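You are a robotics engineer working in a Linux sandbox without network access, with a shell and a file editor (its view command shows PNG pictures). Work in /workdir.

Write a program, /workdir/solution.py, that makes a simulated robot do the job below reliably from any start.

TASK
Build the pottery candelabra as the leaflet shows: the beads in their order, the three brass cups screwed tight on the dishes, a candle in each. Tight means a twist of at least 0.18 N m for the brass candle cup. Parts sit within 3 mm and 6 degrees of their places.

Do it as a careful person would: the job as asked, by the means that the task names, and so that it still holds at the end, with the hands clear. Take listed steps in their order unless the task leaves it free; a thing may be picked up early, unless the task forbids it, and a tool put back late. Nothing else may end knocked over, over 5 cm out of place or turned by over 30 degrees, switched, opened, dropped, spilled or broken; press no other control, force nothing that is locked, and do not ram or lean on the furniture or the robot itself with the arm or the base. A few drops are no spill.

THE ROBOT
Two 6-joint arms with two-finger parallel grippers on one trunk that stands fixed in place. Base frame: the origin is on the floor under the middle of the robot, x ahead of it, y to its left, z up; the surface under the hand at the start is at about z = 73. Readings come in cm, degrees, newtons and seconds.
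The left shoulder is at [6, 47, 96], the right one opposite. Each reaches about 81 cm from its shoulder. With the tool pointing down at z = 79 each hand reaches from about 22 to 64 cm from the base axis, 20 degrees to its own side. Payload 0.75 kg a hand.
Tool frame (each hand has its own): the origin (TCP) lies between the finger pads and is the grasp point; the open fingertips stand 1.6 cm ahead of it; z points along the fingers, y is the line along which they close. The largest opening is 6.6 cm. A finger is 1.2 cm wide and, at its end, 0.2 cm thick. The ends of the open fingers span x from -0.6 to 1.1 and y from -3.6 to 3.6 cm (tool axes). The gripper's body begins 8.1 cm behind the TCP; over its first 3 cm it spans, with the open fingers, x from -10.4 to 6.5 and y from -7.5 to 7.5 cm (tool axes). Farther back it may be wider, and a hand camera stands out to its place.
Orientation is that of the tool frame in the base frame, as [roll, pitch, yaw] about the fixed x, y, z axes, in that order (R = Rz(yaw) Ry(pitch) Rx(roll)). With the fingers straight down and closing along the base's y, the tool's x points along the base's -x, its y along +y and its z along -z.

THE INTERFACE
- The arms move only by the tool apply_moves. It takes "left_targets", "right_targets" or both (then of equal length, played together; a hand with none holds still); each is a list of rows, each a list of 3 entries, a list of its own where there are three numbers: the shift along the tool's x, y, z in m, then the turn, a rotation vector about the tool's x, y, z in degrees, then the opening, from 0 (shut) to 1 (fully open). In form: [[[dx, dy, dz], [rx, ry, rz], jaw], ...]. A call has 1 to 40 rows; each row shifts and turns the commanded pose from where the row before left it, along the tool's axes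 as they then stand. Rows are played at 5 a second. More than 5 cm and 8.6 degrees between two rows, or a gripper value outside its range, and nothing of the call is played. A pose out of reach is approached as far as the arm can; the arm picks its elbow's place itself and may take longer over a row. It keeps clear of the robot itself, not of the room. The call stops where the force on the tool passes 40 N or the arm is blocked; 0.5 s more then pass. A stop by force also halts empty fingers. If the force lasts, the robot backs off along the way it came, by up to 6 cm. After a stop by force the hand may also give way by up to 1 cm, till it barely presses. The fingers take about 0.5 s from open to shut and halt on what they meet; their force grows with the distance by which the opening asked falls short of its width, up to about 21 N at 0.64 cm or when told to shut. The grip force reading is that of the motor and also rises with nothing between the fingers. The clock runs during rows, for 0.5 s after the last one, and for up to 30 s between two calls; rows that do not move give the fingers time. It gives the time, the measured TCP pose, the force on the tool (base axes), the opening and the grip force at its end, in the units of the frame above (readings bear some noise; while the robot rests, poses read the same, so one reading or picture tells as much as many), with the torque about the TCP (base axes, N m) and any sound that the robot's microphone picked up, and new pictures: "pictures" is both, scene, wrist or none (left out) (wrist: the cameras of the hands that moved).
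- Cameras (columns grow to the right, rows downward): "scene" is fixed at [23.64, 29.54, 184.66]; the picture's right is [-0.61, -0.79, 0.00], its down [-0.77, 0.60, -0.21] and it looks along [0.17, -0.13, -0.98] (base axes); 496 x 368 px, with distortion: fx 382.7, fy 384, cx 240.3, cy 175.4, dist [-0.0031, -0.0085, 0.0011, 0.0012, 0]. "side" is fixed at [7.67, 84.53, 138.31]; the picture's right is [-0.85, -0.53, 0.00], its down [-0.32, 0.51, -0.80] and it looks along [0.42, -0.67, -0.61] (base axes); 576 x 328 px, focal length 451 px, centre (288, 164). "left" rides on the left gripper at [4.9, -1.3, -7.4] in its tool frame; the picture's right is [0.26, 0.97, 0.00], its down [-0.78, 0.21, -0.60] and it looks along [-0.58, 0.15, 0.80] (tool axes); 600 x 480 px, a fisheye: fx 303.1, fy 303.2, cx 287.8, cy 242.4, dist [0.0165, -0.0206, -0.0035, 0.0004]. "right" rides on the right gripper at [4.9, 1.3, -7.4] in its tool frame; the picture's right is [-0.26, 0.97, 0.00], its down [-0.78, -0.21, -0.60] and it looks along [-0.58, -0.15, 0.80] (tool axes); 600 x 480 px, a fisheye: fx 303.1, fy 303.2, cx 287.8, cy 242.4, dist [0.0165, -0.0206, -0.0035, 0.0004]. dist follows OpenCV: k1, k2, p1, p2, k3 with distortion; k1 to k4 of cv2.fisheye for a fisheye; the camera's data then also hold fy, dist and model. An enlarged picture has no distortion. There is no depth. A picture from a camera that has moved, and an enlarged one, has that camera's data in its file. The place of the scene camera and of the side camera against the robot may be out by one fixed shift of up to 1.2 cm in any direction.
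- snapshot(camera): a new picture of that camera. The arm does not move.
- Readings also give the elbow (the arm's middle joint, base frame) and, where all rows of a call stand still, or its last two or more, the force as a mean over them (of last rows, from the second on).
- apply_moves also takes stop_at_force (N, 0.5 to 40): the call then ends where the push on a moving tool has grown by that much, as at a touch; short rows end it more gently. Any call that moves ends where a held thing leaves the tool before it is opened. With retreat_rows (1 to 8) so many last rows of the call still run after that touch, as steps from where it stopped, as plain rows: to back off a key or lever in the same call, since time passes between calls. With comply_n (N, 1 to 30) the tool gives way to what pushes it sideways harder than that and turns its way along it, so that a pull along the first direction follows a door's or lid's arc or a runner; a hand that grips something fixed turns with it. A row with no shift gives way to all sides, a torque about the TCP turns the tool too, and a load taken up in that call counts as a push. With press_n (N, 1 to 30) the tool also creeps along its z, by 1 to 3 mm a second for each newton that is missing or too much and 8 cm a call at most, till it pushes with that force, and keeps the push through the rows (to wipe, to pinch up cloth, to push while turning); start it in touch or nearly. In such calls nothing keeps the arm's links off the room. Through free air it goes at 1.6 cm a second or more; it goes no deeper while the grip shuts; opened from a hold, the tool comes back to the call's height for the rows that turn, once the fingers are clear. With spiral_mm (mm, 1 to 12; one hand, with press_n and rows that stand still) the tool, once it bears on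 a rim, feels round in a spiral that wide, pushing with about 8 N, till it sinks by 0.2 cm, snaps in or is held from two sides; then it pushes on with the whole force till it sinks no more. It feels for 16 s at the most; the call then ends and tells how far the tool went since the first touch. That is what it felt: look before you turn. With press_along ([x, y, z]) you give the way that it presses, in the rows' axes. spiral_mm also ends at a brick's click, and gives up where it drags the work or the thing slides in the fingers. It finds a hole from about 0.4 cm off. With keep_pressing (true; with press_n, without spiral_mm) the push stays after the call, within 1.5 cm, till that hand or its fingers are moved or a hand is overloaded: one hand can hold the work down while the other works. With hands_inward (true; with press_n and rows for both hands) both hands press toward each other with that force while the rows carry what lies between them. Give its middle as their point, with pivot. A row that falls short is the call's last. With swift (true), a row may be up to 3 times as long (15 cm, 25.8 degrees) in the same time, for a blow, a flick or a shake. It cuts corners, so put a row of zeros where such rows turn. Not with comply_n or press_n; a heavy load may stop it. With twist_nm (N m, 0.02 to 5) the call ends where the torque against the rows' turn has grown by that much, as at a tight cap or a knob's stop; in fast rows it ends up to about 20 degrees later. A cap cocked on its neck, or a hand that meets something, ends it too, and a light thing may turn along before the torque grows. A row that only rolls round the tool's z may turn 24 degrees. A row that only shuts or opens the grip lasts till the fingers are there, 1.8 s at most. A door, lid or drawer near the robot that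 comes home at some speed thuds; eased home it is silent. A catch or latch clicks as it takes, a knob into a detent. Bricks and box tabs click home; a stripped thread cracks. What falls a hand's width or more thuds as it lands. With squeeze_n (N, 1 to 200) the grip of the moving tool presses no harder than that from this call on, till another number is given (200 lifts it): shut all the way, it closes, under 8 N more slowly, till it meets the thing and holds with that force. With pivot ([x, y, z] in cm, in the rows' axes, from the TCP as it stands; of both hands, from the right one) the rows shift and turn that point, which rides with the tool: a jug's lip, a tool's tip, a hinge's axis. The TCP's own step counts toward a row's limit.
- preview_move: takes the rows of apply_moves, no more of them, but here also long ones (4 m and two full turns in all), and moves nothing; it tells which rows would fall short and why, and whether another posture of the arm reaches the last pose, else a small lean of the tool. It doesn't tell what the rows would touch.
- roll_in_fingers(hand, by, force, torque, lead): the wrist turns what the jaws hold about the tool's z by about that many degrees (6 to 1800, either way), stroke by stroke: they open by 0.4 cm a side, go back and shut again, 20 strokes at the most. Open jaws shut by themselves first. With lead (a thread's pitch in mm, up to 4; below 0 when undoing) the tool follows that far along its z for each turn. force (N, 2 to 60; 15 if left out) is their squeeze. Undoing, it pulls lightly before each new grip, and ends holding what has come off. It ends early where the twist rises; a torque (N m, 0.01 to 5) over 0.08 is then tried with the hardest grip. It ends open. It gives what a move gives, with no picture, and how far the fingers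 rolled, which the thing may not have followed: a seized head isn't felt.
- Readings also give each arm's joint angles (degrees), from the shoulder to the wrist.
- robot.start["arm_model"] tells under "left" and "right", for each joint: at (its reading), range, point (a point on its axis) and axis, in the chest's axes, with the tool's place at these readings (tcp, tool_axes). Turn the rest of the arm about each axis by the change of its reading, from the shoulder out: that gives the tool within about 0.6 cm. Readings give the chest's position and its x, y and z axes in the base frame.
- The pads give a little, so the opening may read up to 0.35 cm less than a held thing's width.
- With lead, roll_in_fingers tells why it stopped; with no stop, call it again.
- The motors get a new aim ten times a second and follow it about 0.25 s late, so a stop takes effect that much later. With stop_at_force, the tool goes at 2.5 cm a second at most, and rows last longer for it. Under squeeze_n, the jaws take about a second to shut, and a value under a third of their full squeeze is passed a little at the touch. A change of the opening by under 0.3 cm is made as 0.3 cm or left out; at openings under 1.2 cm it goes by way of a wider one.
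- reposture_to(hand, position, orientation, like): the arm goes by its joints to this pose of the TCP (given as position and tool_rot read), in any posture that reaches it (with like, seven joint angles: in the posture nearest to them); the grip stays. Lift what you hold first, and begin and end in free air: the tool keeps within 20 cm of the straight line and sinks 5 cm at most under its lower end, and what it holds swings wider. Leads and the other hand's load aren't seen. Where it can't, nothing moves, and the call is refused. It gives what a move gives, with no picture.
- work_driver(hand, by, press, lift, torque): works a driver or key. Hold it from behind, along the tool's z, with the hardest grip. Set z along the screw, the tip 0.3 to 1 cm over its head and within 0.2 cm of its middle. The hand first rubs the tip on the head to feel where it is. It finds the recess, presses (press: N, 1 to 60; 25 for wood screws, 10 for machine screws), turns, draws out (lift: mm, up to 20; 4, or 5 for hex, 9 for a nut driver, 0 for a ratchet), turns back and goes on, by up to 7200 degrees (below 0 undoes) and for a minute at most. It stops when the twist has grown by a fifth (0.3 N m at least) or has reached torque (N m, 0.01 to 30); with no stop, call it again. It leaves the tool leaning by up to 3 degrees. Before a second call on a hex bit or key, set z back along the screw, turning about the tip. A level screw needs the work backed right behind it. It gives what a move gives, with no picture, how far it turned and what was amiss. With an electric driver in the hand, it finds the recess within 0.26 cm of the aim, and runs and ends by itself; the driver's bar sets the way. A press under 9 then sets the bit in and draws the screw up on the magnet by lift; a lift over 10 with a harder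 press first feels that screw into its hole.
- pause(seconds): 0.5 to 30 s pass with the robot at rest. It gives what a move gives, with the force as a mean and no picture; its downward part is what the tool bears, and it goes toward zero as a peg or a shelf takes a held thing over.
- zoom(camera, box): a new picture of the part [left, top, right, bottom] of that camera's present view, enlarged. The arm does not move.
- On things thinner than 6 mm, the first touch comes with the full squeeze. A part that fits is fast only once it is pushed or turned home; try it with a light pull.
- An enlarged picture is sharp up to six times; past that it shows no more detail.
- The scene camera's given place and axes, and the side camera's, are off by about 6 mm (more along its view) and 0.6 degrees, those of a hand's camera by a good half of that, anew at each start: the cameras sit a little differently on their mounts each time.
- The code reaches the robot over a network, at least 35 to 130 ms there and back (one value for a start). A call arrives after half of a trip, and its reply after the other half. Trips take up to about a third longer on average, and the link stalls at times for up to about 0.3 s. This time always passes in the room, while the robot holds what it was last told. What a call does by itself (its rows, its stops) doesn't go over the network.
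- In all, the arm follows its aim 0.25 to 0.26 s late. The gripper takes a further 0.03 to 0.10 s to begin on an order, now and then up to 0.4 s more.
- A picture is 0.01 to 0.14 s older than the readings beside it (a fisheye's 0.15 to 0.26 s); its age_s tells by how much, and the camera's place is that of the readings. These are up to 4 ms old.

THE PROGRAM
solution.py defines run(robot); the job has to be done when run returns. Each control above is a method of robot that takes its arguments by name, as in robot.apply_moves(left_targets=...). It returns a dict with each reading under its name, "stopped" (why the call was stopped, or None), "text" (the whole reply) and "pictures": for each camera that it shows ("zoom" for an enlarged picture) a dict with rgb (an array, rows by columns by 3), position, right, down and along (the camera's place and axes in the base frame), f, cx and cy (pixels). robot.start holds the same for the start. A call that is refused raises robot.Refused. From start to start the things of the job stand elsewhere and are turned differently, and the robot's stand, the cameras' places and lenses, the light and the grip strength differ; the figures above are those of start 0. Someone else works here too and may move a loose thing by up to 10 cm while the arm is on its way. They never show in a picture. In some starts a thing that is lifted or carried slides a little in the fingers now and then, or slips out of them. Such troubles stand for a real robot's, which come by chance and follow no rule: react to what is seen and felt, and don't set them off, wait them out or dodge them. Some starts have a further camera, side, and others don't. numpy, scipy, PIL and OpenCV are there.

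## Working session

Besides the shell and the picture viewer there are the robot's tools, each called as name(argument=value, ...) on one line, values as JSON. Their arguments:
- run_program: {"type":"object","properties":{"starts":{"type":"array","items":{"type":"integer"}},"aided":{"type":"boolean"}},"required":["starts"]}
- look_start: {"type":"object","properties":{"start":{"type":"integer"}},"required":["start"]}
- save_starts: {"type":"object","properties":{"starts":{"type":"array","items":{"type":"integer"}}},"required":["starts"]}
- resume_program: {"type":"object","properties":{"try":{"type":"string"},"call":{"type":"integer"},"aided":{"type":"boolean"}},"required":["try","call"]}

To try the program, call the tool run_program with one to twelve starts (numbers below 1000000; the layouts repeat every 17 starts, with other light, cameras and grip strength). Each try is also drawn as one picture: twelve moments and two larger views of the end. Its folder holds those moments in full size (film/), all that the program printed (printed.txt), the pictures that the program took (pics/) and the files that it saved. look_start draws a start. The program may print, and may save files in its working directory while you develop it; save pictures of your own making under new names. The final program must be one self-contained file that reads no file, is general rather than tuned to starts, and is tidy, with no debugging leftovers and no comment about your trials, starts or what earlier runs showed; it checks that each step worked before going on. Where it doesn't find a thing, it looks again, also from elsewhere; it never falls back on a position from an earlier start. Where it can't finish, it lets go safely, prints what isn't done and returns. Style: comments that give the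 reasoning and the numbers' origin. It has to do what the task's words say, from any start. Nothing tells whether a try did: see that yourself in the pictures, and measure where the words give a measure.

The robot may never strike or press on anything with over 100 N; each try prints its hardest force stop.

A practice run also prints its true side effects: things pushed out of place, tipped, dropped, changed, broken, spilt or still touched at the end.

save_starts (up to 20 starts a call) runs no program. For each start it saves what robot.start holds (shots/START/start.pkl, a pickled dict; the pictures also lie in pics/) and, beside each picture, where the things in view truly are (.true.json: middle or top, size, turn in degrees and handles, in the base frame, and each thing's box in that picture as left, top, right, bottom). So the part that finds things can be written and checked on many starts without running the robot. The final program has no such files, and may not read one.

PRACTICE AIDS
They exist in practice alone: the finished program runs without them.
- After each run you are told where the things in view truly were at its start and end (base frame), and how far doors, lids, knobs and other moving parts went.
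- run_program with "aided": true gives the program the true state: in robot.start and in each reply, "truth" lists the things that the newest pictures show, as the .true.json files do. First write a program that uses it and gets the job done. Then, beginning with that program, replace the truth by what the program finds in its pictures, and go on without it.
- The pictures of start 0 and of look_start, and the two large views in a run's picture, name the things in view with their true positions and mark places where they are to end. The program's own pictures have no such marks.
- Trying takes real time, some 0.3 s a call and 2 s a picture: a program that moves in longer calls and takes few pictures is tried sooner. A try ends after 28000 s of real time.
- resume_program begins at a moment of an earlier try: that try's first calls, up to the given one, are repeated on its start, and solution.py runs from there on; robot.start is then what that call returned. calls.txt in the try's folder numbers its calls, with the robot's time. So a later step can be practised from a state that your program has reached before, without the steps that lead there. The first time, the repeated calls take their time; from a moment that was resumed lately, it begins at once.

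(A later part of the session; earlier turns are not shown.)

run_program(starts=[206,207,212,213,214,215,216,217,218,219,220])

```text
start 206: the program ran to its end; ended at 986 s after 569 calls; force stops 0; side effects: none; picture: runs/024_start206/film.png
truly, at the start (base frame, cm): candelabra base middle [48.0, 0.0, 80.3], turned -90.0 degrees; diamond bead middle [35.0, 4.8, 74.2], turned -111.0 degrees; ball bead middle [60.4, -45.9, 74.6], turned 93.0 degrees; disc bead middle [50.4, 36.8, 74.6], turned -139.0 degrees; drip dish middle [52.2, -31.0, 74.5], turned -7.0 degrees; beeswax candle middle [68.5, 9.2, 77.3], turned 20.0 degrees; ball bead middle [28.7, 29.8, 74.6], turned 81.0 degrees; disc bead middle [58.4, -3.2, 74.6], turned 95.0 degrees; barrel bead middle [33.2, 43.8, 75.5], turned -70.0 degrees; drip dish middle [62.0, -29.2, 74.5], turned -141.0 degrees; beeswax candle middle [55.2, -17.2, 77.3], turned 10.0 degrees; diamond bead middle [47.9, -21.6, 75.1], turned 85.0 degrees; ball bead middle [62.0, 8.3, 75.5], turned -133.0 degrees; disc bead middle [25.7, -35.8, 73.7], turned 57.0 degrees; drip dish middle [72.9, 27.3, 74.3], turned -53.0 degrees; beeswax candle middle [61.1, 28.1, 77.3], turned 131.0 degrees
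truly, at the end (base frame, cm): candelabra base middle [30.4, 2.6, 79.4], turned -100.0 degrees; diamond bead middle [28.5, -7.3, 76.2], turned -123.0 degrees; ball bead middle [28.5, -7.3, 79.0], turned 152.0 degrees; disc bead middle [32.1, 12.4, 81.3], turned -179.0 degrees; drip dish middle [28.6, -7.3, 82.6], turned 86.0 degrees; beeswax candle middle [32.1, 12.4, 87.1], turned -102.0 degrees; ball bead middle [32.1, 12.5, 79.0], turned 156.0 degrees; disc bead middle [30.4, 2.6, 78.9], turned -159.0 degrees; barrel bead middle [30.3, 2.6, 82.1], turned 133.0 degrees; drip dish middle [32.1, 12.5, 82.6], turned -103.0 degrees; beeswax candle middle [30.4, 2.5, 89.7], turned 42.0 degrees; diamond bead middle [32.1, 12.4, 76.2], turned 100.0 degrees; ball bead middle [30.4, 2.6, 76.6], turned 87.0 degrees; disc bead middle [28.7, -7.2, 81.3], turned -22.0 degrees; drip dish middle [30.4, 2.6, 85.2], turned 164.0 degrees; beeswax candle middle [28.6, -7.3, 87.1], turned 80.0 degrees
The candelabra is built.

start 207: the program ran to its end; ended at 1125 s after 663 calls; force stops 0; side effects: none; picture: runs/024_start207/film.png
truly, at the start (base frame, cm): candelabra base middle [44.1, 2.3, 80.2], turned -5.0 degrees; diamond bead middle [35.7, 20.4, 74.4], turned 14.0 degrees; ball bead middle [29.3, -43.4, 74.6], turned -120.0 degrees; disc bead middle [67.2, 28.8, 74.6], turned -9.0 degrees; drip dish middle [51.1, -25.2, 74.5], turned -27.0 degrees; beeswax candle middle [59.9, 15.5, 77.3], turned 71.0 degrees; ball bead middle [42.4, 46.2, 74.6], turned 167.0 degrees; disc bead middle [59.7, -14.6, 74.6], turned 120.0 degrees; barrel bead middle [44.6, 33.2, 76.4], turned -179.0 degrees; drip dish middle [60.3, -44.6, 73.6], turned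 -26.0 degrees; beeswax candle middle [57.8, -8.4, 77.3], turned 160.0 degrees; diamond bead middle [28.2, -17.5, 74.2], turned -144.0 degrees; ball bead middle [65.3, 11.2, 75.5], turned 2.0 degrees; disc bead middle [44.5, -43.6, 73.7], turned -86.0 degrees; drip dish middle [69.1, 36.9, 74.5], turned 71.0 degrees; beeswax candle middle [64.4, 22.9, 77.3], turned -142.0 degrees
truly, at the end (base frame, cm): candelabra base middle [34.6, 11.8, 80.0], turned -7.0 degrees; diamond bead middle [44.6, 10.6, 77.2], turned 84.0 degrees; ball bead middle [24.8, 13.0, 79.1], turned -128.0 degrees; disc bead middle [34.6, 11.9, 79.5], turned -64.0 degrees; drip dish middle [44.3, 10.7, 83.7], turned -64.0 degrees; beeswax candle middle [34.1, 11.8, 90.2], turned 89.0 degrees; ball bead middle [34.7, 11.8, 77.2], turned -24.0 degrees; disc bead middle [24.5, 13.0, 81.4], turned -175.0 degrees; barrel bead middle [34.5, 11.8, 82.7], turned 168.0 degrees; drip dish middle [34.4, 11.8, 85.8], turned 25.0 degrees; beeswax candle middle [24.3, 13.1, 87.2], turned -163.0 degrees; diamond bead middle [24.9, 13.0, 76.3], turned -175.0 degrees; ball bead middle [44.5, 10.6, 80.0], turned -70.0 degrees; disc bead middle [44.4, 10.6, 82.3], turned 73.0 degrees; drip dish middle [24.5, 13.1, 82.7], turned 30.0 degrees; beeswax candle middle [44.1, 10.6, 88.1], turned -163.0 degrees
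The candelabra is built.

start 212: the program ran to its end; ended at 222 s after 159 calls; force stops 0; side effects: none; picture: runs/024_start212/film.png
truly, at the start (base frame, cm): candelabra base middle [42.9, 6.9, 80.1], turned 166.0 degrees; diamond bead middle [44.2, 20.5, 75.1], turned -121.0 degrees; ball bead middle [42.3, -36.1, 74.6], turned 179.0 degrees; disc bead middle [56.7, 35.5, 74.6], turned -98.0 degrees; drip dish middle [57.5, -23.5, 74.5], turned -90.0 degrees; beeswax candle middle [64.8, -7.0, 77.3], turned 34.0 degrees; ball bead middle [38.2, 36.5, 74.6], turned 170.0 degrees; disc bead middle [63.2, 13.1, 74.6], turned 101.0 degrees; barrel bead middle [47.6, 43.7, 76.4], turned -27.0 degrees; drip dish middle [57.4, -33.5, 74.5], turned 125.0 degrees; beeswax candle middle [62.4, -0.9, 77.3], turned -113.0 degrees; diamond bead middle [39.4, -25.8, 74.2], turned 102.0 degrees; ball bead middle [72.2, 25.6, 75.5], turned -111.0 degrees; disc bead middle [53.8, -14.3, 74.6], turned 129.0 degrees; drip dish middle [67.8, 43.5, 74.5], turned 23.0 degrees; beeswax candle middle [76.7, 36.9, 77.3], turned -151.0 degrees
truly, at the end (base frame, cm): candelabra base middle [32.7, 14.1, 79.9], turned 172.0 degrees; diamond bead middle [44.2, 20.5, 75.1], turned -121.0 degrees; ball bead middle [42.3, -36.1, 74.6], turned 179.0 degrees; disc bead middle [56.7, 35.5, 74.6], turned -98.0 degrees; drip dish middle [57.5, -23.5, 74.5], turned -90.0 degrees; beeswax candle middle [64.8, -7.0, 77.3], turned 34.0 degrees; ball bead middle [38.2, 36.5, 74.6], turned 170.0 degrees; disc bead middle [63.2, 13.1, 74.6], turned 101.0 degrees; barrel bead middle [47.6, 43.7, 76.4], turned -27.0 degrees; drip dish middle [57.4, -33.5, 74.5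], turned 125.0 degrees; beeswax candle middle [62.4, -0.9, 77.3], turned -113.0 degrees; diamond bead middle [39.4, -25.8, 74.2], turned 102.0 degrees; ball bead middle [72.2, 25.6, 75.5], turned -111.0 degrees; disc bead middle [53.8, -14.3, 74.6], turned 129.0 degrees; drip dish middle [67.8, 43.5, 74.5], turned 23.0 degrees; beeswax candle middle [76.7, 36.9, 77.3], turned -151.0 degrees
Not finished: could not bring the base within reach: there is no way to bring the base within reach.  The steps after that are not done either.

start 213: the program ran to its end; ended at 952 s after 583 calls; force stops 0; side effects: none; picture: runs/024_start213/film.png
truly, at the start (base frame, cm): candelabra base middle [34.5, 5.7, 79.9], turned -100.0 degrees; diamond bead middle [43.2, 28.1, 75.1], turned -88.0 degrees; ball bead middle [39.6, -20.2, 75.5], turned -87.0 degrees; disc bead middle [60.1, 45.6, 74.4], turned 112.0 degrees; drip dish middle [49.6, -28.6, 74.5], turned -1.0 degrees; beeswax candle middle [63.2, 15.0, 77.3], turned -134.0 degrees; ball bead middle [35.5, 30.5, 74.6], turned 39.0 degrees; disc bead middle [58.1, 4.5, 74.6], turned -94.0 degrees; barrel bead middle [46.0, 36.3, 76.4], turned 90.0 degrees; drip dish middle [58.5, -39.9, 73.6], turned 73.0 degrees; beeswax candle middle [58.7, 18.0, 77.3], turned 63.0 degrees; diamond bead middle [41.8, -13.8, 75.1], turned -33.0 degrees; ball bead middle [52.9, 17.7, 75.5], turned 67.0 degrees; disc bead middle [37.8, -28.5, 74.3], turned -112.0 degrees; drip dish middle [70.1, 40.0, 74.5], turned -168.0 degrees; beeswax candle middle [53.1, 41.0, 77.3], turned -136.0 degrees
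truly, at the end (base frame, cm): candelabra base middle [30.5, 2.6, 79.4], turned -101.0 degrees; diamond bead middle [32.4, 12.4, 76.2], turned -112.0 degrees; ball bead middle [30.6, 2.5, 76.6], turned -152.0 degrees; disc bead middle [32.3, 12.5, 81.3], turned 138.0 degrees; drip dish middle [30.5, 2.5, 85.2], turned 108.0 degrees; beeswax candle middle [32.4, 12.4, 87.1], turned -157.0 degrees; ball bead middle [28.7, -7.2, 79.0], turned -11.0 degrees; disc bead middle [30.5, 2.5, 78.9], turned 144.0 degrees; barrel bead middle [30.5, 2.6, 82.1], turned 44.0 degrees; drip dish middle [28.7, -7.4, 82.6], turned 115.0 degrees; beeswax candle middle [28.6, -7.2, 87.1], turned 27.0 degrees; diamond bead middle [28.6, -7.3, 76.2], turned -16.0 degrees; ball bead middle [32.3, 12.5, 79.0], turned 47.0 degrees; disc bead middle [28.7, -7.3, 81.3], turned -54.0 degrees; drip dish middle [32.3, 12.4, 82.6], turned 149.0 degrees; beeswax candle middle [30.4, 2.6, 89.7], turned 171.0 degrees
The candelabra is built.

start 214: the program ran to its end; ended at 956 s after 563 calls; force stops 0; side effects: none; picture: runs/024_start214/film.png
truly, at the start (base frame, cm): candelabra base middle [43.2, -10.2, 80.3], turned 84.0 degrees; diamond bead middle [39.2, 11.4, 75.1], turned -48.0 degrees; ball bead middle [53.2, -46.2, 75.5], turned -134.0 degrees; disc bead middle [68.6, 30.8, 74.3], turned -119.0 degrees; drip dish middle [47.7, -29.7, 74.5], turned -22.0 degrees; beeswax candle middle [63.7, 7.9, 77.3], turned 2.0 degrees; ball bead middle [39.5, 18.9, 75.5], turned 10.0 degrees; disc bead middle [66.5, -23.7, 74.6], turned -136.0 degrees; barrel bead middle [35.5, 28.0, 74.7], turned 89.0 degrees; drip dish middle [38.8, -52.5, 73.9], turned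 -89.0 degrees; beeswax candle middle [56.1, -22.7, 77.3], turned 43.0 degrees; diamond bead middle [34.4, -40.0, 74.2], turned 152.0 degrees; ball bead middle [65.1, -13.5, 75.5], turned 111.0 degrees; disc bead middle [55.4, -55.8, 73.7], turned -59.0 degrees; drip dish middle [51.5, 19.2, 74.5], turned 40.0 degrees; beeswax candle middle [59.8, 21.9, 77.3], turned -160.0 degrees
truly, at the end (base frame, cm): candelabra base middle [30.4, -3.8, 79.8], turned 64.0 degrees; diamond bead middle [34.9, 5.1, 76.7], turned -1.0 degrees; ball bead middle [26.0, -12.8, 79.1], turned -23.0 degrees; disc bead middle [34.7, 5.2, 81.8], turned -134.0 degrees; drip dish middle [34.5, 5.1, 83.2], turned 67.0 degrees; beeswax candle middle [25.7, -12.8, 87.2], turned -40.0 degrees; ball bead middle [34.8, 5.1, 79.5], turned -15.0 degrees; disc bead middle [30.3, -3.8, 79.2], turned -73.0 degrees; barrel bead middle [30.2, -3.8, 82.4], turned -113.0 degrees; drip dish middle [30.0, -3.8, 85.6], turned -53.0 degrees; beeswax candle middle [30.0, -3.8, 90.0], turned 76.0 degrees; diamond bead middle [26.1, -12.8, 76.3], turned -1.0 degrees; ball bead middle [30.4, -3.9, 76.9], turned -100.0 degrees; disc bead middle [25.9, -12.8, 81.4], turned 80.0 degrees; drip dish middle [25.9, -12.7, 82.8], turned -20.0 degrees; beeswax candle middle [34.5, 5.2, 87.6], turned 169.0 degrees
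The cup on rod 1 seems to sit 0.3 cm high.
The candelabra is built.

start 215: the program ran to its end; ended at 989 s after 592 calls; force stops 0; side effects: none; picture: runs/024_start215/film.png
truly, at the start (base frame, cm): candelabra base middle [48.0, 0.0, 80.3], turned -90.0 degrees; diamond bead middle [37.8, 1.9, 74.6], turned 95.0 degrees; ball bead middle [41.1, -18.3, 75.5], turned 165.0 degrees; disc bead middle [53.4, 33.0, 74.6], turned 15.0 degrees; drip dish middle [37.0, -28.7, 74.1], turned -1.0 degrees; beeswax candle middle [61.6, -6.3, 77.3], turned 156.0 degrees; ball bead middle [41.3, 46.5, 74.6], turned -31.0 degrees; disc bead middle [57.7, -16.6, 74.6], turned 60.0 degrees; barrel bead middle [40.6, 29.5, 76.4], turned -63.0 degrees; drip dish middle [60.5, -33.5, 74.5], turned -90.0 degrees; beeswax candle middle [61.0, 3.9, 77.3], turned -74.0 degrees; diamond bead middle [46.6, -33.5, 75.1], turned 53.0 degrees; ball bead middle [57.3, -1.0, 75.5], turned 172.0 degrees; disc bead middle [51.4, -44.8, 73.7], turned 118.0 degrees; drip dish middle [66.5, 38.6, 74.5], turned -132.0 degrees; beeswax candle middle [59.4, 37.3, 77.3], turned -177.0 degrees
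truly, at the end (base frame, cm): candelabra base middle [31.0, 1.7, 79.4], turned -94.0 degrees; diamond bead middle [30.4, -8.3, 76.2], turned 124.0 degrees; ball bead middle [31.7, 11.6, 79.0], turned 161.0 degrees; disc bead middle [31.1, 1.7, 78.9], turned -30.0 degrees; drip dish middle [31.0, 1.7, 85.2], turned 60.0 degrees; beeswax candle middle [31.7, 11.7, 87.1], turned -173.0 degrees; ball bead middle [30.3, -8.3, 79.0], turned -105.0 degrees; disc bead middle [31.7, 11.6, 81.3], turned 85.0 degrees; barrel bead middle [31.1, 1.7, 82.1], turned -88.0 degrees; drip dish middle [30.3, -8.3, 82.6], turned -59.0 degrees; beeswax candle middle [30.4, -8.3, 87.1], turned -101.0 degrees; diamond bead middle [31.7, 11.7, 76.2], turned 60.0 degrees; ball bead middle [31.0, 1.7, 76.6], turned -66.0 degrees; disc bead middle [30.3, -8.3, 81.3], turned -150.0 degrees; drip dish middle [31.7, 11.7, 82.6], turned -168.0 degrees; beeswax candle middle [31.0, 1.7, 89.7], turned 133.0 degrees
The candelabra is built.

start 216: the program ran to its end; ended at 1070 s after 607 calls; force stops 0; side effects: none; picture: runs/024_start216/film.png
truly, at the start (base frame, cm): candelabra base middle [41.0, 4.2, 80.0], turned -43.0 degrees; diamond bead middle [55.0, 22.9, 75.1], turned -3.0 degrees; ball bead middle [35.5, -28.8, 74.6], turned -42.0 degrees; disc bead middle [60.1, 31.6, 74.6], turned 44.0 degrees; drip dish middle [59.1, -35.3, 74.5], turned -103.0 degrees; beeswax candle middle [62.8, 17.9, 77.3], turned -35.0 degrees; ball bead middle [38.5, 40.7, 74.6], turned -123.0 degrees; disc bead middle [60.9, -2.6, 74.6], turned -93.0 degrees; barrel bead middle [41.5, 30.4, 75.5], turned 50.0 degrees; drip dish middle [36.1, -15.1, 73.6], turned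 116.0 degrees; beeswax candle middle [66.8, -3.0, 77.3], turned 60.0 degrees; diamond bead middle [49.0, -14.5, 75.1], turned -90.0 degrees; ball bead middle [68.2, 18.5, 75.5], turned -93.0 degrees; disc bead middle [50.8, -33.7, 74.6], turned 178.0 degrees; drip dish middle [58.9, 42.8, 74.5], turned -27.0 degrees; beeswax candle middle [74.6, 33.5, 77.3], turned 2.0 degrees
truly, at the end (base frame, cm): candelabra base middle [31.3, 1.0, 79.4], turned -44.0 degrees; diamond bead middle [24.1, 8.0, 76.2], turned -123.0 degrees; ball bead middle [38.5, -6.1, 79.0], turned -3.0 degrees; disc bead middle [38.5, -5.9, 81.3], turned -8.0 degrees; drip dish middle [31.2, 1.0, 85.2], turned -112.0 degrees; beeswax candle middle [31.3, 1.0, 89.7], turned 136.0 degrees; ball bead middle [24.2, 8.0, 79.0], turned -107.0 degrees; disc bead middle [31.3, 0.9, 78.9], turned -101.0 degrees; barrel bead middle [31.3, 1.1, 82.1], turned 13.0 degrees; drip dish middle [38.4, -6.1, 82.6], turned 121.0 degrees; beeswax candle middle [24.2, 8.0, 87.1], turned 25.0 degrees; diamond bead middle [38.4, -6.1, 76.2], turned -75.0 degrees; ball bead middle [31.3, 1.0, 76.6], turned -49.0 degrees; disc bead middle [24.2, 8.0, 81.3], turned -67.0 degrees; drip dish middle [24.2, 8.0, 82.6], turned -58.0 degrees; beeswax candle middle [38.5, -6.1, 87.1], turned -46.0 degrees
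The candelabra is built.

start 217: the program ran to its end; ended at 1109 s after 672 calls; force stops 0; side effects: none; picture: runs/024_start217/film.png
truly, at the start (base frame, cm): candelabra base middle [46.3, 3.6, 80.3], turned 142.0 degrees; diamond bead middle [46.1, 24.1, 75.1], turned -172.0 degrees; ball bead middle [31.6, -24.4, 74.6], turned 26.0 degrees; disc bead middle [59.2, 25.4, 74.6], turned -15.0 degrees; drip dish middle [52.5, -28.5, 74.5], turned -90.0 degrees; beeswax candle middle [67.4, 8.5, 77.3], turned -1.0 degrees; ball bead middle [30.4, 26.8, 74.6], turned -82.0 degrees; disc bead middle [66.8, -13.8, 74.6], turned 35.0 degrees; barrel bead middle [43.4, 31.7, 76.4], turned 129.0 degrees; drip dish middle [52.2, -46.1, 73.6], turned 170.0 degrees; beeswax candle middle [59.5, -13.7, 77.3], turned 25.0 degrees; diamond bead middle [49.8, -21.1, 75.1], turned 155.0 degrees; ball bead middle [68.8, 17.6, 75.5], turned 167.0 degrees; disc bead middle [48.6, -37.7, 74.6], turned -11.0 degrees; drip dish middle [53.3, 37.4, 74.5], turned 38.0 degrees; beeswax candle middle [71.5, 33.3, 77.3], turned -70.0 degrees
truly, at the end (base frame, cm): candelabra base middle [34.2, -11.0, 80.0], turned 165.0 degrees; diamond bead middle [24.6, -8.3, 76.3], turned 99.0 degrees; ball bead middle [43.9, -13.5, 79.9], turned 77.0 degrees; disc bead middle [34.2, -10.9, 79.4], turned -55.0 degrees; drip dish middle [43.7, -13.6, 83.5], turned 26.0 degrees; beeswax candle middle [43.5, -13.6, 88.0], turned -36.0 degrees; ball bead middle [24.5, -8.4, 79.1], turned 126.0 degrees; disc bead middle [24.4, -8.3, 81.4], turned -159.0 degrees; barrel bead middle [34.0, -11.0, 82.6], turned 58.0 degrees; drip dish middle [24.3, -8.4, 82.7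], turned -87.0 degrees; beeswax candle middle [33.8, -10.9, 90.2], turned 59.0 degrees; diamond bead middle [44.0, -13.5, 77.1], turned 116.0 degrees; ball bead middle [34.2, -11.0, 77.1], turned 82.0 degrees; disc bead middle [43.7, -13.5, 82.2], turned 34.0 degrees; drip dish middle [33.9, -11.0, 85.7], turned 112.0 degrees; beeswax candle middle [24.2, -8.4, 87.2], turned -129.0 degrees
The candelabra is built.

start 218: the program ran to its end; ended at 1233 s after 754 calls; force stops 0; side effects: none; picture: runs/024_start218/film.png
truly, at the start (base frame, cm): candelabra base middle [41.1, 14.6, 80.2], turned 0.0 degrees; diamond bead middle [29.6, 1.8, 74.2], turned 121.0 degrees; ball bead middle [30.8, -12.4, 74.6], turned -93.0 degrees; disc bead middle [64.8, 48.8, 74.6], turned -131.0 degrees; drip dish middle [50.1, -30.7, 74.3], turned -156.0 degrees; beeswax candle middle [66.4, 2.5, 77.3], turned -103.0 degrees; ball bead middle [32.7, 39.3, 74.6], turned -10.0 degrees; disc bead middle [58.9, 2.6, 74.6], turned -78.0 degrees; barrel bead middle [44.3, 41.5, 76.4], turned 112.0 degrees; drip dish middle [61.5, -23.9, 74.5], turned 124.0 degrees; beeswax candle middle [54.2, -11.5, 77.3], turned -98.0 degrees; diamond bead middle [59.6, -13.1, 75.1], turned 11.0 degrees; ball bead middle [65.0, 11.9, 75.5], turned -23.0 degrees; disc bead middle [40.6, -22.7, 74.6], turned -78.0 degrees; drip dish middle [54.8, 46.7, 74.5], turned -31.0 degrees; beeswax candle middle [67.3, 36.6, 77.3], turned -11.0 degrees
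truly, at the end (base frame, cm): candelabra base middle [34.2, 10.8, 79.9], turned 0.0 degrees; diamond bead middle [24.3, 10.8, 76.3], turned 50.0 degrees; ball bead middle [24.2, 10.7, 79.1], turned -170.0 degrees; disc bead middle [24.1, 10.7, 81.4], turned 102.0 degrees; drip dish middle [33.9, 10.8, 85.7], turned -55.0 degrees; beeswax candle middle [66.4, 2.5, 77.3], turned -103.0 degrees; ball bead middle [44.2, 10.8, 79.9], turned -69.0 degrees; disc bead middle [34.2, 10.7, 79.4], turned 40.0 degrees; barrel bead middle [34.1, 10.7, 82.6], turned 47.0 degrees; drip dish middle [44.0, 10.8, 83.6], turned 117.0 degrees; beeswax candle middle [43.9, 10.8, 88.0], turned -139.0 degrees; diamond bead middle [44.2, 10.8, 77.1], turned 4.0 degrees; ball bead middle [34.3, 10.7, 77.1], turned 76.0 degrees; disc bead middle [44.0, 10.8, 82.2], turned -168.0 degrees; drip dish middle [24.0, 10.8, 82.7], turned -145.0 degrees; beeswax candle middle [23.9, 10.7, 87.2], turned -65.0 degrees
Not finished: could not put a candle on rod 2: no hand can get at one.  The steps after that are not done either.

start 219: the program ran to its end; ended at 1047 s after 646 calls; force stops 0; side effects: none; picture: runs/024_start219/film.png
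truly, at the start (base frame, cm): candelabra base middle [50.1, -4.1, 80.3], turned -88.0 degrees; diamond bead middle [37.7, 0.8, 74.6], turned 80.0 degrees; ball bead middle [56.0, -59.4, 74.9], turned -78.0 degrees; disc bead middle [66.5, 25.5, 74.6], turned 112.0 degrees; drip dish middle [52.5, -38.5, 74.5], turned -90.0 degrees; beeswax candle middle [63.0, -1.5, 77.3], turned 143.0 degrees; ball bead middle [46.5, 16.1, 75.5], turned 121.0 degrees; disc bead middle [60.0, -22.1, 74.6], turned 124.0 degrees; barrel bead middle [42.8, 28.3, 76.4], turned -40.0 degrees; drip dish middle [23.8, -32.8, 73.6], turned 50.0 degrees; beeswax candle middle [68.6, -21.6, 77.3], turned -85.0 degrees; diamond bead middle [61.5, -49.7, 75.1], turned 86.0 degrees; ball bead middle [65.5, -12.8, 75.5], turned 58.0 degrees; disc bead middle [31.3, -49.4, 73.7], turned 40.0 degrees; drip dish middle [56.1, 18.1, 74.5], turned -67.0 degrees; beeswax candle middle [50.3, 29.3, 77.3], turned 19.0 degrees
truly, at the end (base frame, cm): candelabra base middle [30.2, -1.1, 79.4], turned -103.0 degrees; diamond bead middle [32.5, 8.7, 76.2], turned 104.0 degrees; ball bead middle [32.4, 8.7, 79.0], turned -99.0 degrees; disc bead middle [30.2, -1.1, 78.9], turned 68.0 degrees; drip dish middle [28.0, -10.9, 82.6], turned 69.0 degrees; beeswax candle middle [32.5, 8.7, 87.1], turned 159.0 degrees; ball bead middle [27.9, -10.8, 79.0], turned 89.0 degrees; disc bead middle [32.5, 8.7, 81.3], turned -166.0 degrees; barrel bead middle [30.3, -1.1, 82.1], turned -86.0 degrees; drip dish middle [30.2, -1.2, 85.2], turned -39.0 degrees; beeswax candle middle [28.0, -10.8, 87.1], turned -47.0 degrees; diamond bead middle [28.0, -10.8, 76.2], turned 146.0 degrees; ball bead middle [30.1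, -1.1, 76.6], turned 179.0 degrees; disc bead middle [28.0, -10.8, 81.3], turned -5.0 degrees; drip dish middle [32.5, 8.7, 82.6], turned -94.0 degrees; beeswax candle middle [30.2, -1.1, 89.7], turned -27.0 degrees
The candelabra is built.

start 220: the program ran to its end; ended at 1208 s after 689 calls; force stops 0; side effects: none; picture: runs/024_start220/film.png
truly, at the start (base frame, cm): candelabra base middle [43.5, 0.7, 80.3], turned -83.0 degrees; diamond bead middle [39.3, 19.3, 75.1], turned 113.0 degrees; ball bead middle [34.9, -21.4, 74.6], turned -70.0 degrees; disc bead middle [54.5, 24.6, 74.6], turned -177.0 degrees; drip dish middle [59.8, -31.1, 74.5], turned 92.0 degrees; beeswax candle middle [54.3, 7.4, 77.3], turned 86.0 degrees; ball bead middle [48.5, 35.7, 75.5], turned 161.0 degrees; disc bead middle [57.2, 0.7, 74.6], turned 68.0 degrees; barrel bead middle [42.2, 37.6, 76.4], turned -102.0 degrees; drip dish middle [44.3, -36.8, 74.5], turned -104.0 degrees; beeswax candle middle [52.3, -20.3, 77.3], turned -176.0 degrees; diamond bead middle [28.4, -30.9, 74.2], turned 177.0 degrees; ball bead middle [62.4, 10.7, 75.5], turned -27.0 degrees; disc bead middle [27.7, -39.7, 73.7], turned 16.0 degrees; drip dish middle [56.0, 40.8, 74.3], turned 2.0 degrees; beeswax candle middle [54.1, 35.4, 77.3], turned -5.0 degrees
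truly, at the end (base frame, cm): candelabra base middle [30.9, 2.3, 79.4], turned -106.0 degrees; diamond bead middle [33.6, 12.0, 76.2], turned 111.0 degrees; ball bead middle [28.1, -7.3, 79.0], turned -41.0 degrees; disc bead middle [33.7, 11.9, 81.3], turned 157.0 degrees; drip dish middle [30.8, 2.3, 85.2], turned 138.0 degrees; beeswax candle middle [28.0, -7.2, 87.1], turned 56.0 degrees; ball bead middle [33.6, 11.9, 79.0], turned 135.0 degrees; disc bead middle [30.9, 2.3, 78.9], turned 166.0 degrees; barrel bead middle [30.8, 2.3, 82.1], turned -149.0 degrees; drip dish middle [28.0, -7.3, 82.6], turned 2.0 degrees; beeswax candle middle [33.6, 11.9, 87.1], turned -141.0 degrees; diamond bead middle [28.0, -7.3, 76.2], turned 122.0 degrees; ball bead middle [30.9, 2.3, 76.6], turned -99.0 degrees; disc bead middle [28.0, -7.2, 81.3], turned 178.0 degrees; drip dish middle [33.7, 11.9, 82.6], turned 38.0 degrees; beeswax candle middle [30.9, 2.3, 89.7], turned -51.0 degrees
The candelabra is built.
```

```bash
cd /workdir; for s in 206 207 213 214 215 216 217 219 220; do echo "== $s"; grep "TROUBLE\|short \|stopped\|entered False\|look around\|drag \[" runs/024_start$s/debug.txt | grep -v "torque grew" | cut -c1-170; done; echo; grep -v "  follow" runs/024_start212/debug.txt | cut -c1-150 | grep -v "sight\|base in map" | head -40
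```

```text
== 206
[16 31s] drag [-18.   2.   0.] ['diamond'] left cost 0.7
[28 54s] drag [-18.   2.   0.] [] left cost 0.7
[35 76s] drag [-17.   2.   0.] [] right cost 0.7
== 207
[16 30s] drag [-9.  9.  0.] [] right cost 0.3
[23 51s] drag [-9.  9.  0.] [] right cost 0.3
[44 79s] drag [0. 0. 0.] [] right cost 0.3
[131 229s] TROUBLE no hand can get at one
[144 248s] TROUBLE no hand can get at one
[157 268s] TROUBLE no hand can get at one
[170 286s] TROUBLE no hand can get at one
[183 305s] TROUBLE no hand can get at one
== 213
[16 28s] drag [-6. -3.  0.] [] right cost 1.7
[23 49s] drag [-6. -4.  0.] [] left cost 1.5
== 214
[16 28s] drag [-14.   6.   0.] [] left cost 1.7
[23 50s] drag [-14.   6.   0.] [] left cost 1.7
[43 77s] drag [0. 0. 0.] [] left cost 0.7
== 215
[16 30s] drag [-17.   2.   0.] ['diamond'] right cost 0.7
[28 53s] drag [-17.   2.   0.] [] right cost 0.7
[414 691s] entered False
== 216
[16 32s] drag [-8.  9.  0.] [] right cost 0.3
[23 54s] drag [-9. -4.  0.] [] right cost 0.3
[564 970s] entered False
== 217
[16 27s] drag [-11.  -6.   0.] [] right cost 0.4
[23 49s] drag [-11.  -6.   0.] [] right cost 0.3
[44 77s] drag [-1. -8.  0.] [] left cost 0.3
[98 159s] TROUBLE the diamond is no longer where it was
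[606 1006s] entered False
== 219
[16 28s] drag [-20.   3.   0.] ['diamond'] left cost 0.5
[29 55s] drag [-20.   3.   0.] [] left cost 0.5
[36 76s] drag [-20.   3.   0.] [] left cost 0.5
[192 340s] TROUBLE the disc is no longer where it was
[432 720s] entered False
[576 941s] entered False
== 220
[16 28s] drag [-14.   1.   0.] [] left cost 0.8
[98 185s] TROUBLE the ball does not stay put in the fingers
[338 623s] TROUBLE the dish is no longer where it was
[351 646s] TROUBLE the dish is not where it was seen
[429 769s] entered False

[0 0s] ===== bring the base within reach
[11 5s] survey [45.38  6.63 75.58] ['dish 59 -24 0.90', 'diamond 41 -26 0.86', 'dish 59 -34 0.86', 'barrel 49 44 0.85', 'dish 69 44 0.85', 'ball 39 37
[12 15s] camera left [ 0.13 -0.    0.13] [ 0.16  0.01 -0.25] [np.float64(0.92), np.float64(0.97)]
[12 15s] ends 0.81 0.71
[16 30s] offset [-1.05  0.07  0.  ] base [44.33  6.69 75.5 ] [ -4.45  -0.74 166.16]
[16 30s] drag [-10.   6.   0.] [] right cost 0.3
[19 37s] camera right [-0.02  0.08  0.07] [ 0.06  0.01 -0.16] [np.float64(0.98), np.float64(0.95)]
[23 51s] drag [-9.  7.  0.] [] right cost 0.3
[27 57s] gap 0.78 32.5
[28 61s]   drag left [-3.72  1.91 -0.  ] lead [0. 0. 0.] [2.4, -11.3, 3.3]
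[29 62s]   drag left [-1.    0.42 -0.  ] lead [-2.98  1.53  0.  ] [2.9, -11.9, 3.0]
[30 64s]   drag left [ 0.63 -0.55 -0.  ] lead [-3.78  1.87  0.  ] [3.9, -5.5, 5.7]
[31 64s]   drag left [ 0.81 -0.51 -0.  ] lead [-3.27  1.43  0.  ] [7.7, 6.7, -4.4]
[32 65s]   drag left [ 0.96 -0.47 -0.  ] lead [-2.63  1.02  0.  ] [7.3, 7.7, -1.6]
[33 66s]   drag left [ 0.96 -0.45 -0.  ] lead [-1.86  0.65  0.  ] [6.1, 9.2, -4.5]
[48 76s] survey [34.3  14.3  74.98] ['dish 58 -24 0.90', 'diamond 40 -26 0.87', 'dish 58 -34 0.86', 'dish 68 44 0.85', 'barrel 48 44 0.83', 'ball 38 3
[49 85s] offset [-0.48 -0.79  0.  ] base [33.82 13.51 75.65] [ -3.75  -0.22 170.97]
[49 85s] TROUBLE there is no way to bring the base within reach
[60 90s] survey [34.3  14.3  74.98] ['dish 58 -24 0.90', 'diamond 40 -27 0.86', 'dish 58 -35 0.86', 'dish 69 43 0.84', 'barrel 48 43 0.84', 'ball 39 3
[61 99s] offset [-0.49 -0.8   0.  ] base [33.82 13.5  75.65] [ -3.85  -0.24 170.91]
[61 99s] TROUBLE there is no way to bring the base within reach
[72 105s] survey [34.3  14.3  74.98] ['dish 58 -24 0.90', 'diamond 40 -27 0.86', 'dish 58 -35 0.85', 'dish 69 43 0.85', 'barrel 48 43 0.83', 'ball 39 
[73 114s] offset [-0.44 -0.83  0.  ] base [33.87 13.47 75.68] [ -4.08  -0.1  170.91]
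[73 114s] TROUBLE there is no way to bring the base within reach
[84 119s] survey [34.3  14.3  74.98] ['dish 59 -24 0.90', 'diamond 40 -27 0.86', 'dish 58 -35 0.86', 'dish 69 43 0.85', 'barrel 48 43 0.84', 'ball 39 
[85 129s] offset [-0.47 -0.83  0.  ] base [33.83 13.47 75.66] [ -3.81  -0.1  170.99]
[85 129s] TROUBLE there is no way to bring the base within reach
[96 134s] survey [34.3  14.3  74.98] ['dish 58 -24 0.90', 'diamond 40 -27 0.87', 'dish 58 -35 0.86', 'dish 69 43 0.85', 'barrel 48 43 0.84', 'ball 39 
[97 143s] offset [-0.45 -0.81  0.  ] base [33.85 13.5  75.68] [ -3.81  -0.16 170.91]
[97 143s] TROUBLE there is no way to bring the base within reach
[108 149s] survey [34.3  14.3  74.98] ['dish 59 -24 0.90', 'dish 58 -35 0.86', 'diamond 40 -27 0.86', 'dish 69 43 0.85', 'barrel 48 43 0.84', 'ball 39
[109 158s] offset [-0.48 -0.82  0.  ] base [33.82 13.49 75.67] [ -3.86  -0.15 170.99]
[109 158s] TROUBLE there is no way to bring the base within reach
[120 163s] survey [34.3  14.3  74.98] ['dish 58 -24 0.90', 'diamond 40 -27 0.87', 'dish 58 -35 0.86', 'dish 69 43 0.85', 'barrel 48 43 0.83', 'ball 39
[121 173s] offset [-0.47 -0.8   0.  ] base [33.84 13.5  75.68] [ -3.94  -0.2  170.94]
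[121 173s] TROUBLE there is no way to bring the base within reach
[132 178s] survey [34.3  14.3  74.98] ['dish 59 -24 0.90', 'diamond 40 -27 0.87', 'dish 58 -35 0.86', 'dish 69 43 0.85', 'barrel 48 43 0.84', 'ball 39
[133 188s] offset [-0.47 -0.82  0.  ] base [33.84 13.48 75.66] [ -3.83  -0.21 170.92]
[133 188s] TROUBLE there is no way to bring the base within reach
[144 193s] survey [34.3  14.3  74.98] ['dish 59 -24 0.90', 'diamond 40 -27 0.86', 'dish 58 -35 0.86', 'dish 69 43 0.84', 'barrel 48 43 0.83', 'ball 39
```

```bash
cd /workdir && grep "TROUBLE\|short \|stopped\|entered False\|look around\|drag \[\|grasp [lr]\|set down\|=====" runs/024_start218/debug.txt | grep -v "torque grew" | cut -c1-150 | awk '!s[$3$4$5$6]++' | tail -42; ls runs/024_start218 | grep -v "^im_\|^ov_"
```

```text
[136 240s] grasp left ball [32.98 39.58 74.75] cost 1.6 lean 10 [ 19.23  15.87 142.36 -23.05  14.43  55.82]
[155 267s] ===== put a disc on rod 2
[155 267s] grasp left disc [58.88  2.91 74.51] cost -3.3 lean 40 [ 37.44  61.54  56.49  19.89  23.91 -27.86]
[156 270s] grasp left disc [59.6   2.89 74.94] cost -4.1 lean 45 [ 36.92  60.82  59.61  29.17  17.62 -37.29]
[175 300s] grasp left disc [65.85 48.95 74.46] cost 1.6 lean 25 [-1.87 49.27 75.83 -0.   29.9   0.  ]
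[176 306s] grasp left disc [65.06 49.49 74.83] cost 1.1 lean 25 [-2.49 47.99 77.24  0.37 30.9  -0.31]
[195 334s] grasp right disc [ 40.43 -21.71  74.47] cost 3.0 lean 40 [  21.42   49.36   82.73   32.9    76.08 -141.16]
[219 371s] ===== put a barrel on rod 2
[219 371s] grasp left barrel [44.99 41.92 76.4 ] cost 1.5 lean 20 [ 11.5   22.28 125.45 -30.41  16.01  52.21]
[222 380s] grasp left barrel [44.49 41.94 76.58] cost 0.6 lean 20 [ 11.58  21.34 126.89 -31.87  15.15  53.79]
[242 409s] ===== put a dish on rod 1
[242 409s] grasp left dish [55.02 47.11 74.41] cost 1.6 lean 20 [ -0.13  35.23 103.28  -0.    21.49   0.  ]
[243 414s] grasp left dish [55.04 47.3  74.72] cost 1.3 lean 20 [ -0.25  34.71 103.66  -0.63  21.19   0.61]
[263 442s] grasp right dish [ 61.24 -23.17  74.37] cost 2.9 lean 40 [ 12.15  55.16  69.94  51.47  46.05 -95.39]
[309 519s] ===== put a cup on rod 1
[309 519s] grasp left cup [59.51 38.99 75.34] cost 6.5 lean 0 [ 8.51 51.86 64.65 -0.   63.49  0.  ]
[312 529s] grasp left cup [58.92 39.52 75.79] cost 5.6 lean 0 [ 8.29 49.26 68.93 -0.71 60.73  0.58]
[369 626s] grasp left cup [49.24 -7.73 75.24] cost 15.5 lean 40 [51.69 62.19 54.08 -0.   23.73 -0.  ]
[372 634s] grasp left cup [50.16 -8.35 75.84] cost 15.7 lean 45 [51.47 61.87 56.89 -0.64 14.87  0.51]
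[379 645s] set down left cup [51.   27.   75.38] [-0. -0.  1.] cost 2.8
[384 656s] grasp left cup [51.15 26.9  75.57] cost 5.5 lean 0 [23.86 42.76 82.47  0.38 54.26 -0.35]
[385 661s] grasp left cup [51.32 27.02 75.81] cost 5.6 lean 0 [23.78 42.01 83.44  0.05 52.93 -0.04]
[441 755s] grasp right cup [ 58.95 -37.29  74.68] cost 26.8 lean 40 [ 24.88  56.34  67.65 -44.01  67.26 116.33]
[449 781s] TROUBLE the cup is no longer where it was
[472 846s] TROUBLE the hand does not get to the cup
[485 864s] look around ['candle 57 -13 0.66', 'candle 71 39 0.56']
[488 872s] look around ['cup 60 -38 0.85', 'candle 67 3 0.42']
[491 880s] look around ['candle 68 38 0.69']
[494 888s] look around ['cup 59 -37 0.82', 'cup 27 -56 0.51']
[509 913s] look around ['candle 56 -11 0.68', 'candle 71 39 0.59', 'cup 20 12 0.42']
[515 928s] look around ['candle 69 38 0.69']
[521 947s] look around []
[524 957s] look around ['cup 42 -76 0.45', 'candle 69 -81 0.42', 'dish 56 -78 0.41', 'cup 60 -36 0.40']
[546 1004s] set down right cup [27.    0.   74.48] [ 0. -0.  1.] cost 9.4
[551 1016s] grasp left cup [27.06  0.2  74.74] cost 8.3 lean 0 [65.74 47.41 74.98 -0.03 57.98 59.98]
[554 1025s] grasp left cup [27.12 -0.04 74.98] cost 8.3 lean 0 [66.34 47.01 75.25 -1.56 57.22 41.33]
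[607 1119s] ===== put a candle on rod 1
[607 1119s] grasp left candle [68.17 33.58 77.21] cost -1.3 lean 30 [12.19 49.14 68.   -0.   32.87  0.  ]
[609 1127s] grasp left candle [67.72 37.41 77.62] cost -0.3 lean 30 [ 8.72 46.61 72.05  0.59 31.56 -0.46]
[628 1155s] grasp right candle [ 54.75 -14.37  77.23] cost 1.8 lean 45 [  19.37   56.99   59.05   49.3    68.16 -105.54]
[631 1164s] grasp right candle [54.73 -9.98 77.9 ] cost 1.0 lean 45 [  23.58   55.72   61.06   53.23   59.88 -100.87]
[653 1193s] TROUBLE no hand can get at one
calls.pkl
calls.txt
debug.txt
film
film.png
pics
printed.txt
solution.py
state_0067.pkl
state_0090.pkl
state_0113.pkl
state_0135.pkl
state_0155.pkl
state_0175.pkl
state_0195.pkl
state_0219.pkl
state_0242.pkl
state_0263.pkl
state_0285.pkl
state_0309.pkl
state_0369.pkl
state_0441.pkl
state_0607.pkl
state_0628.pkl
state_0653.pkl
```

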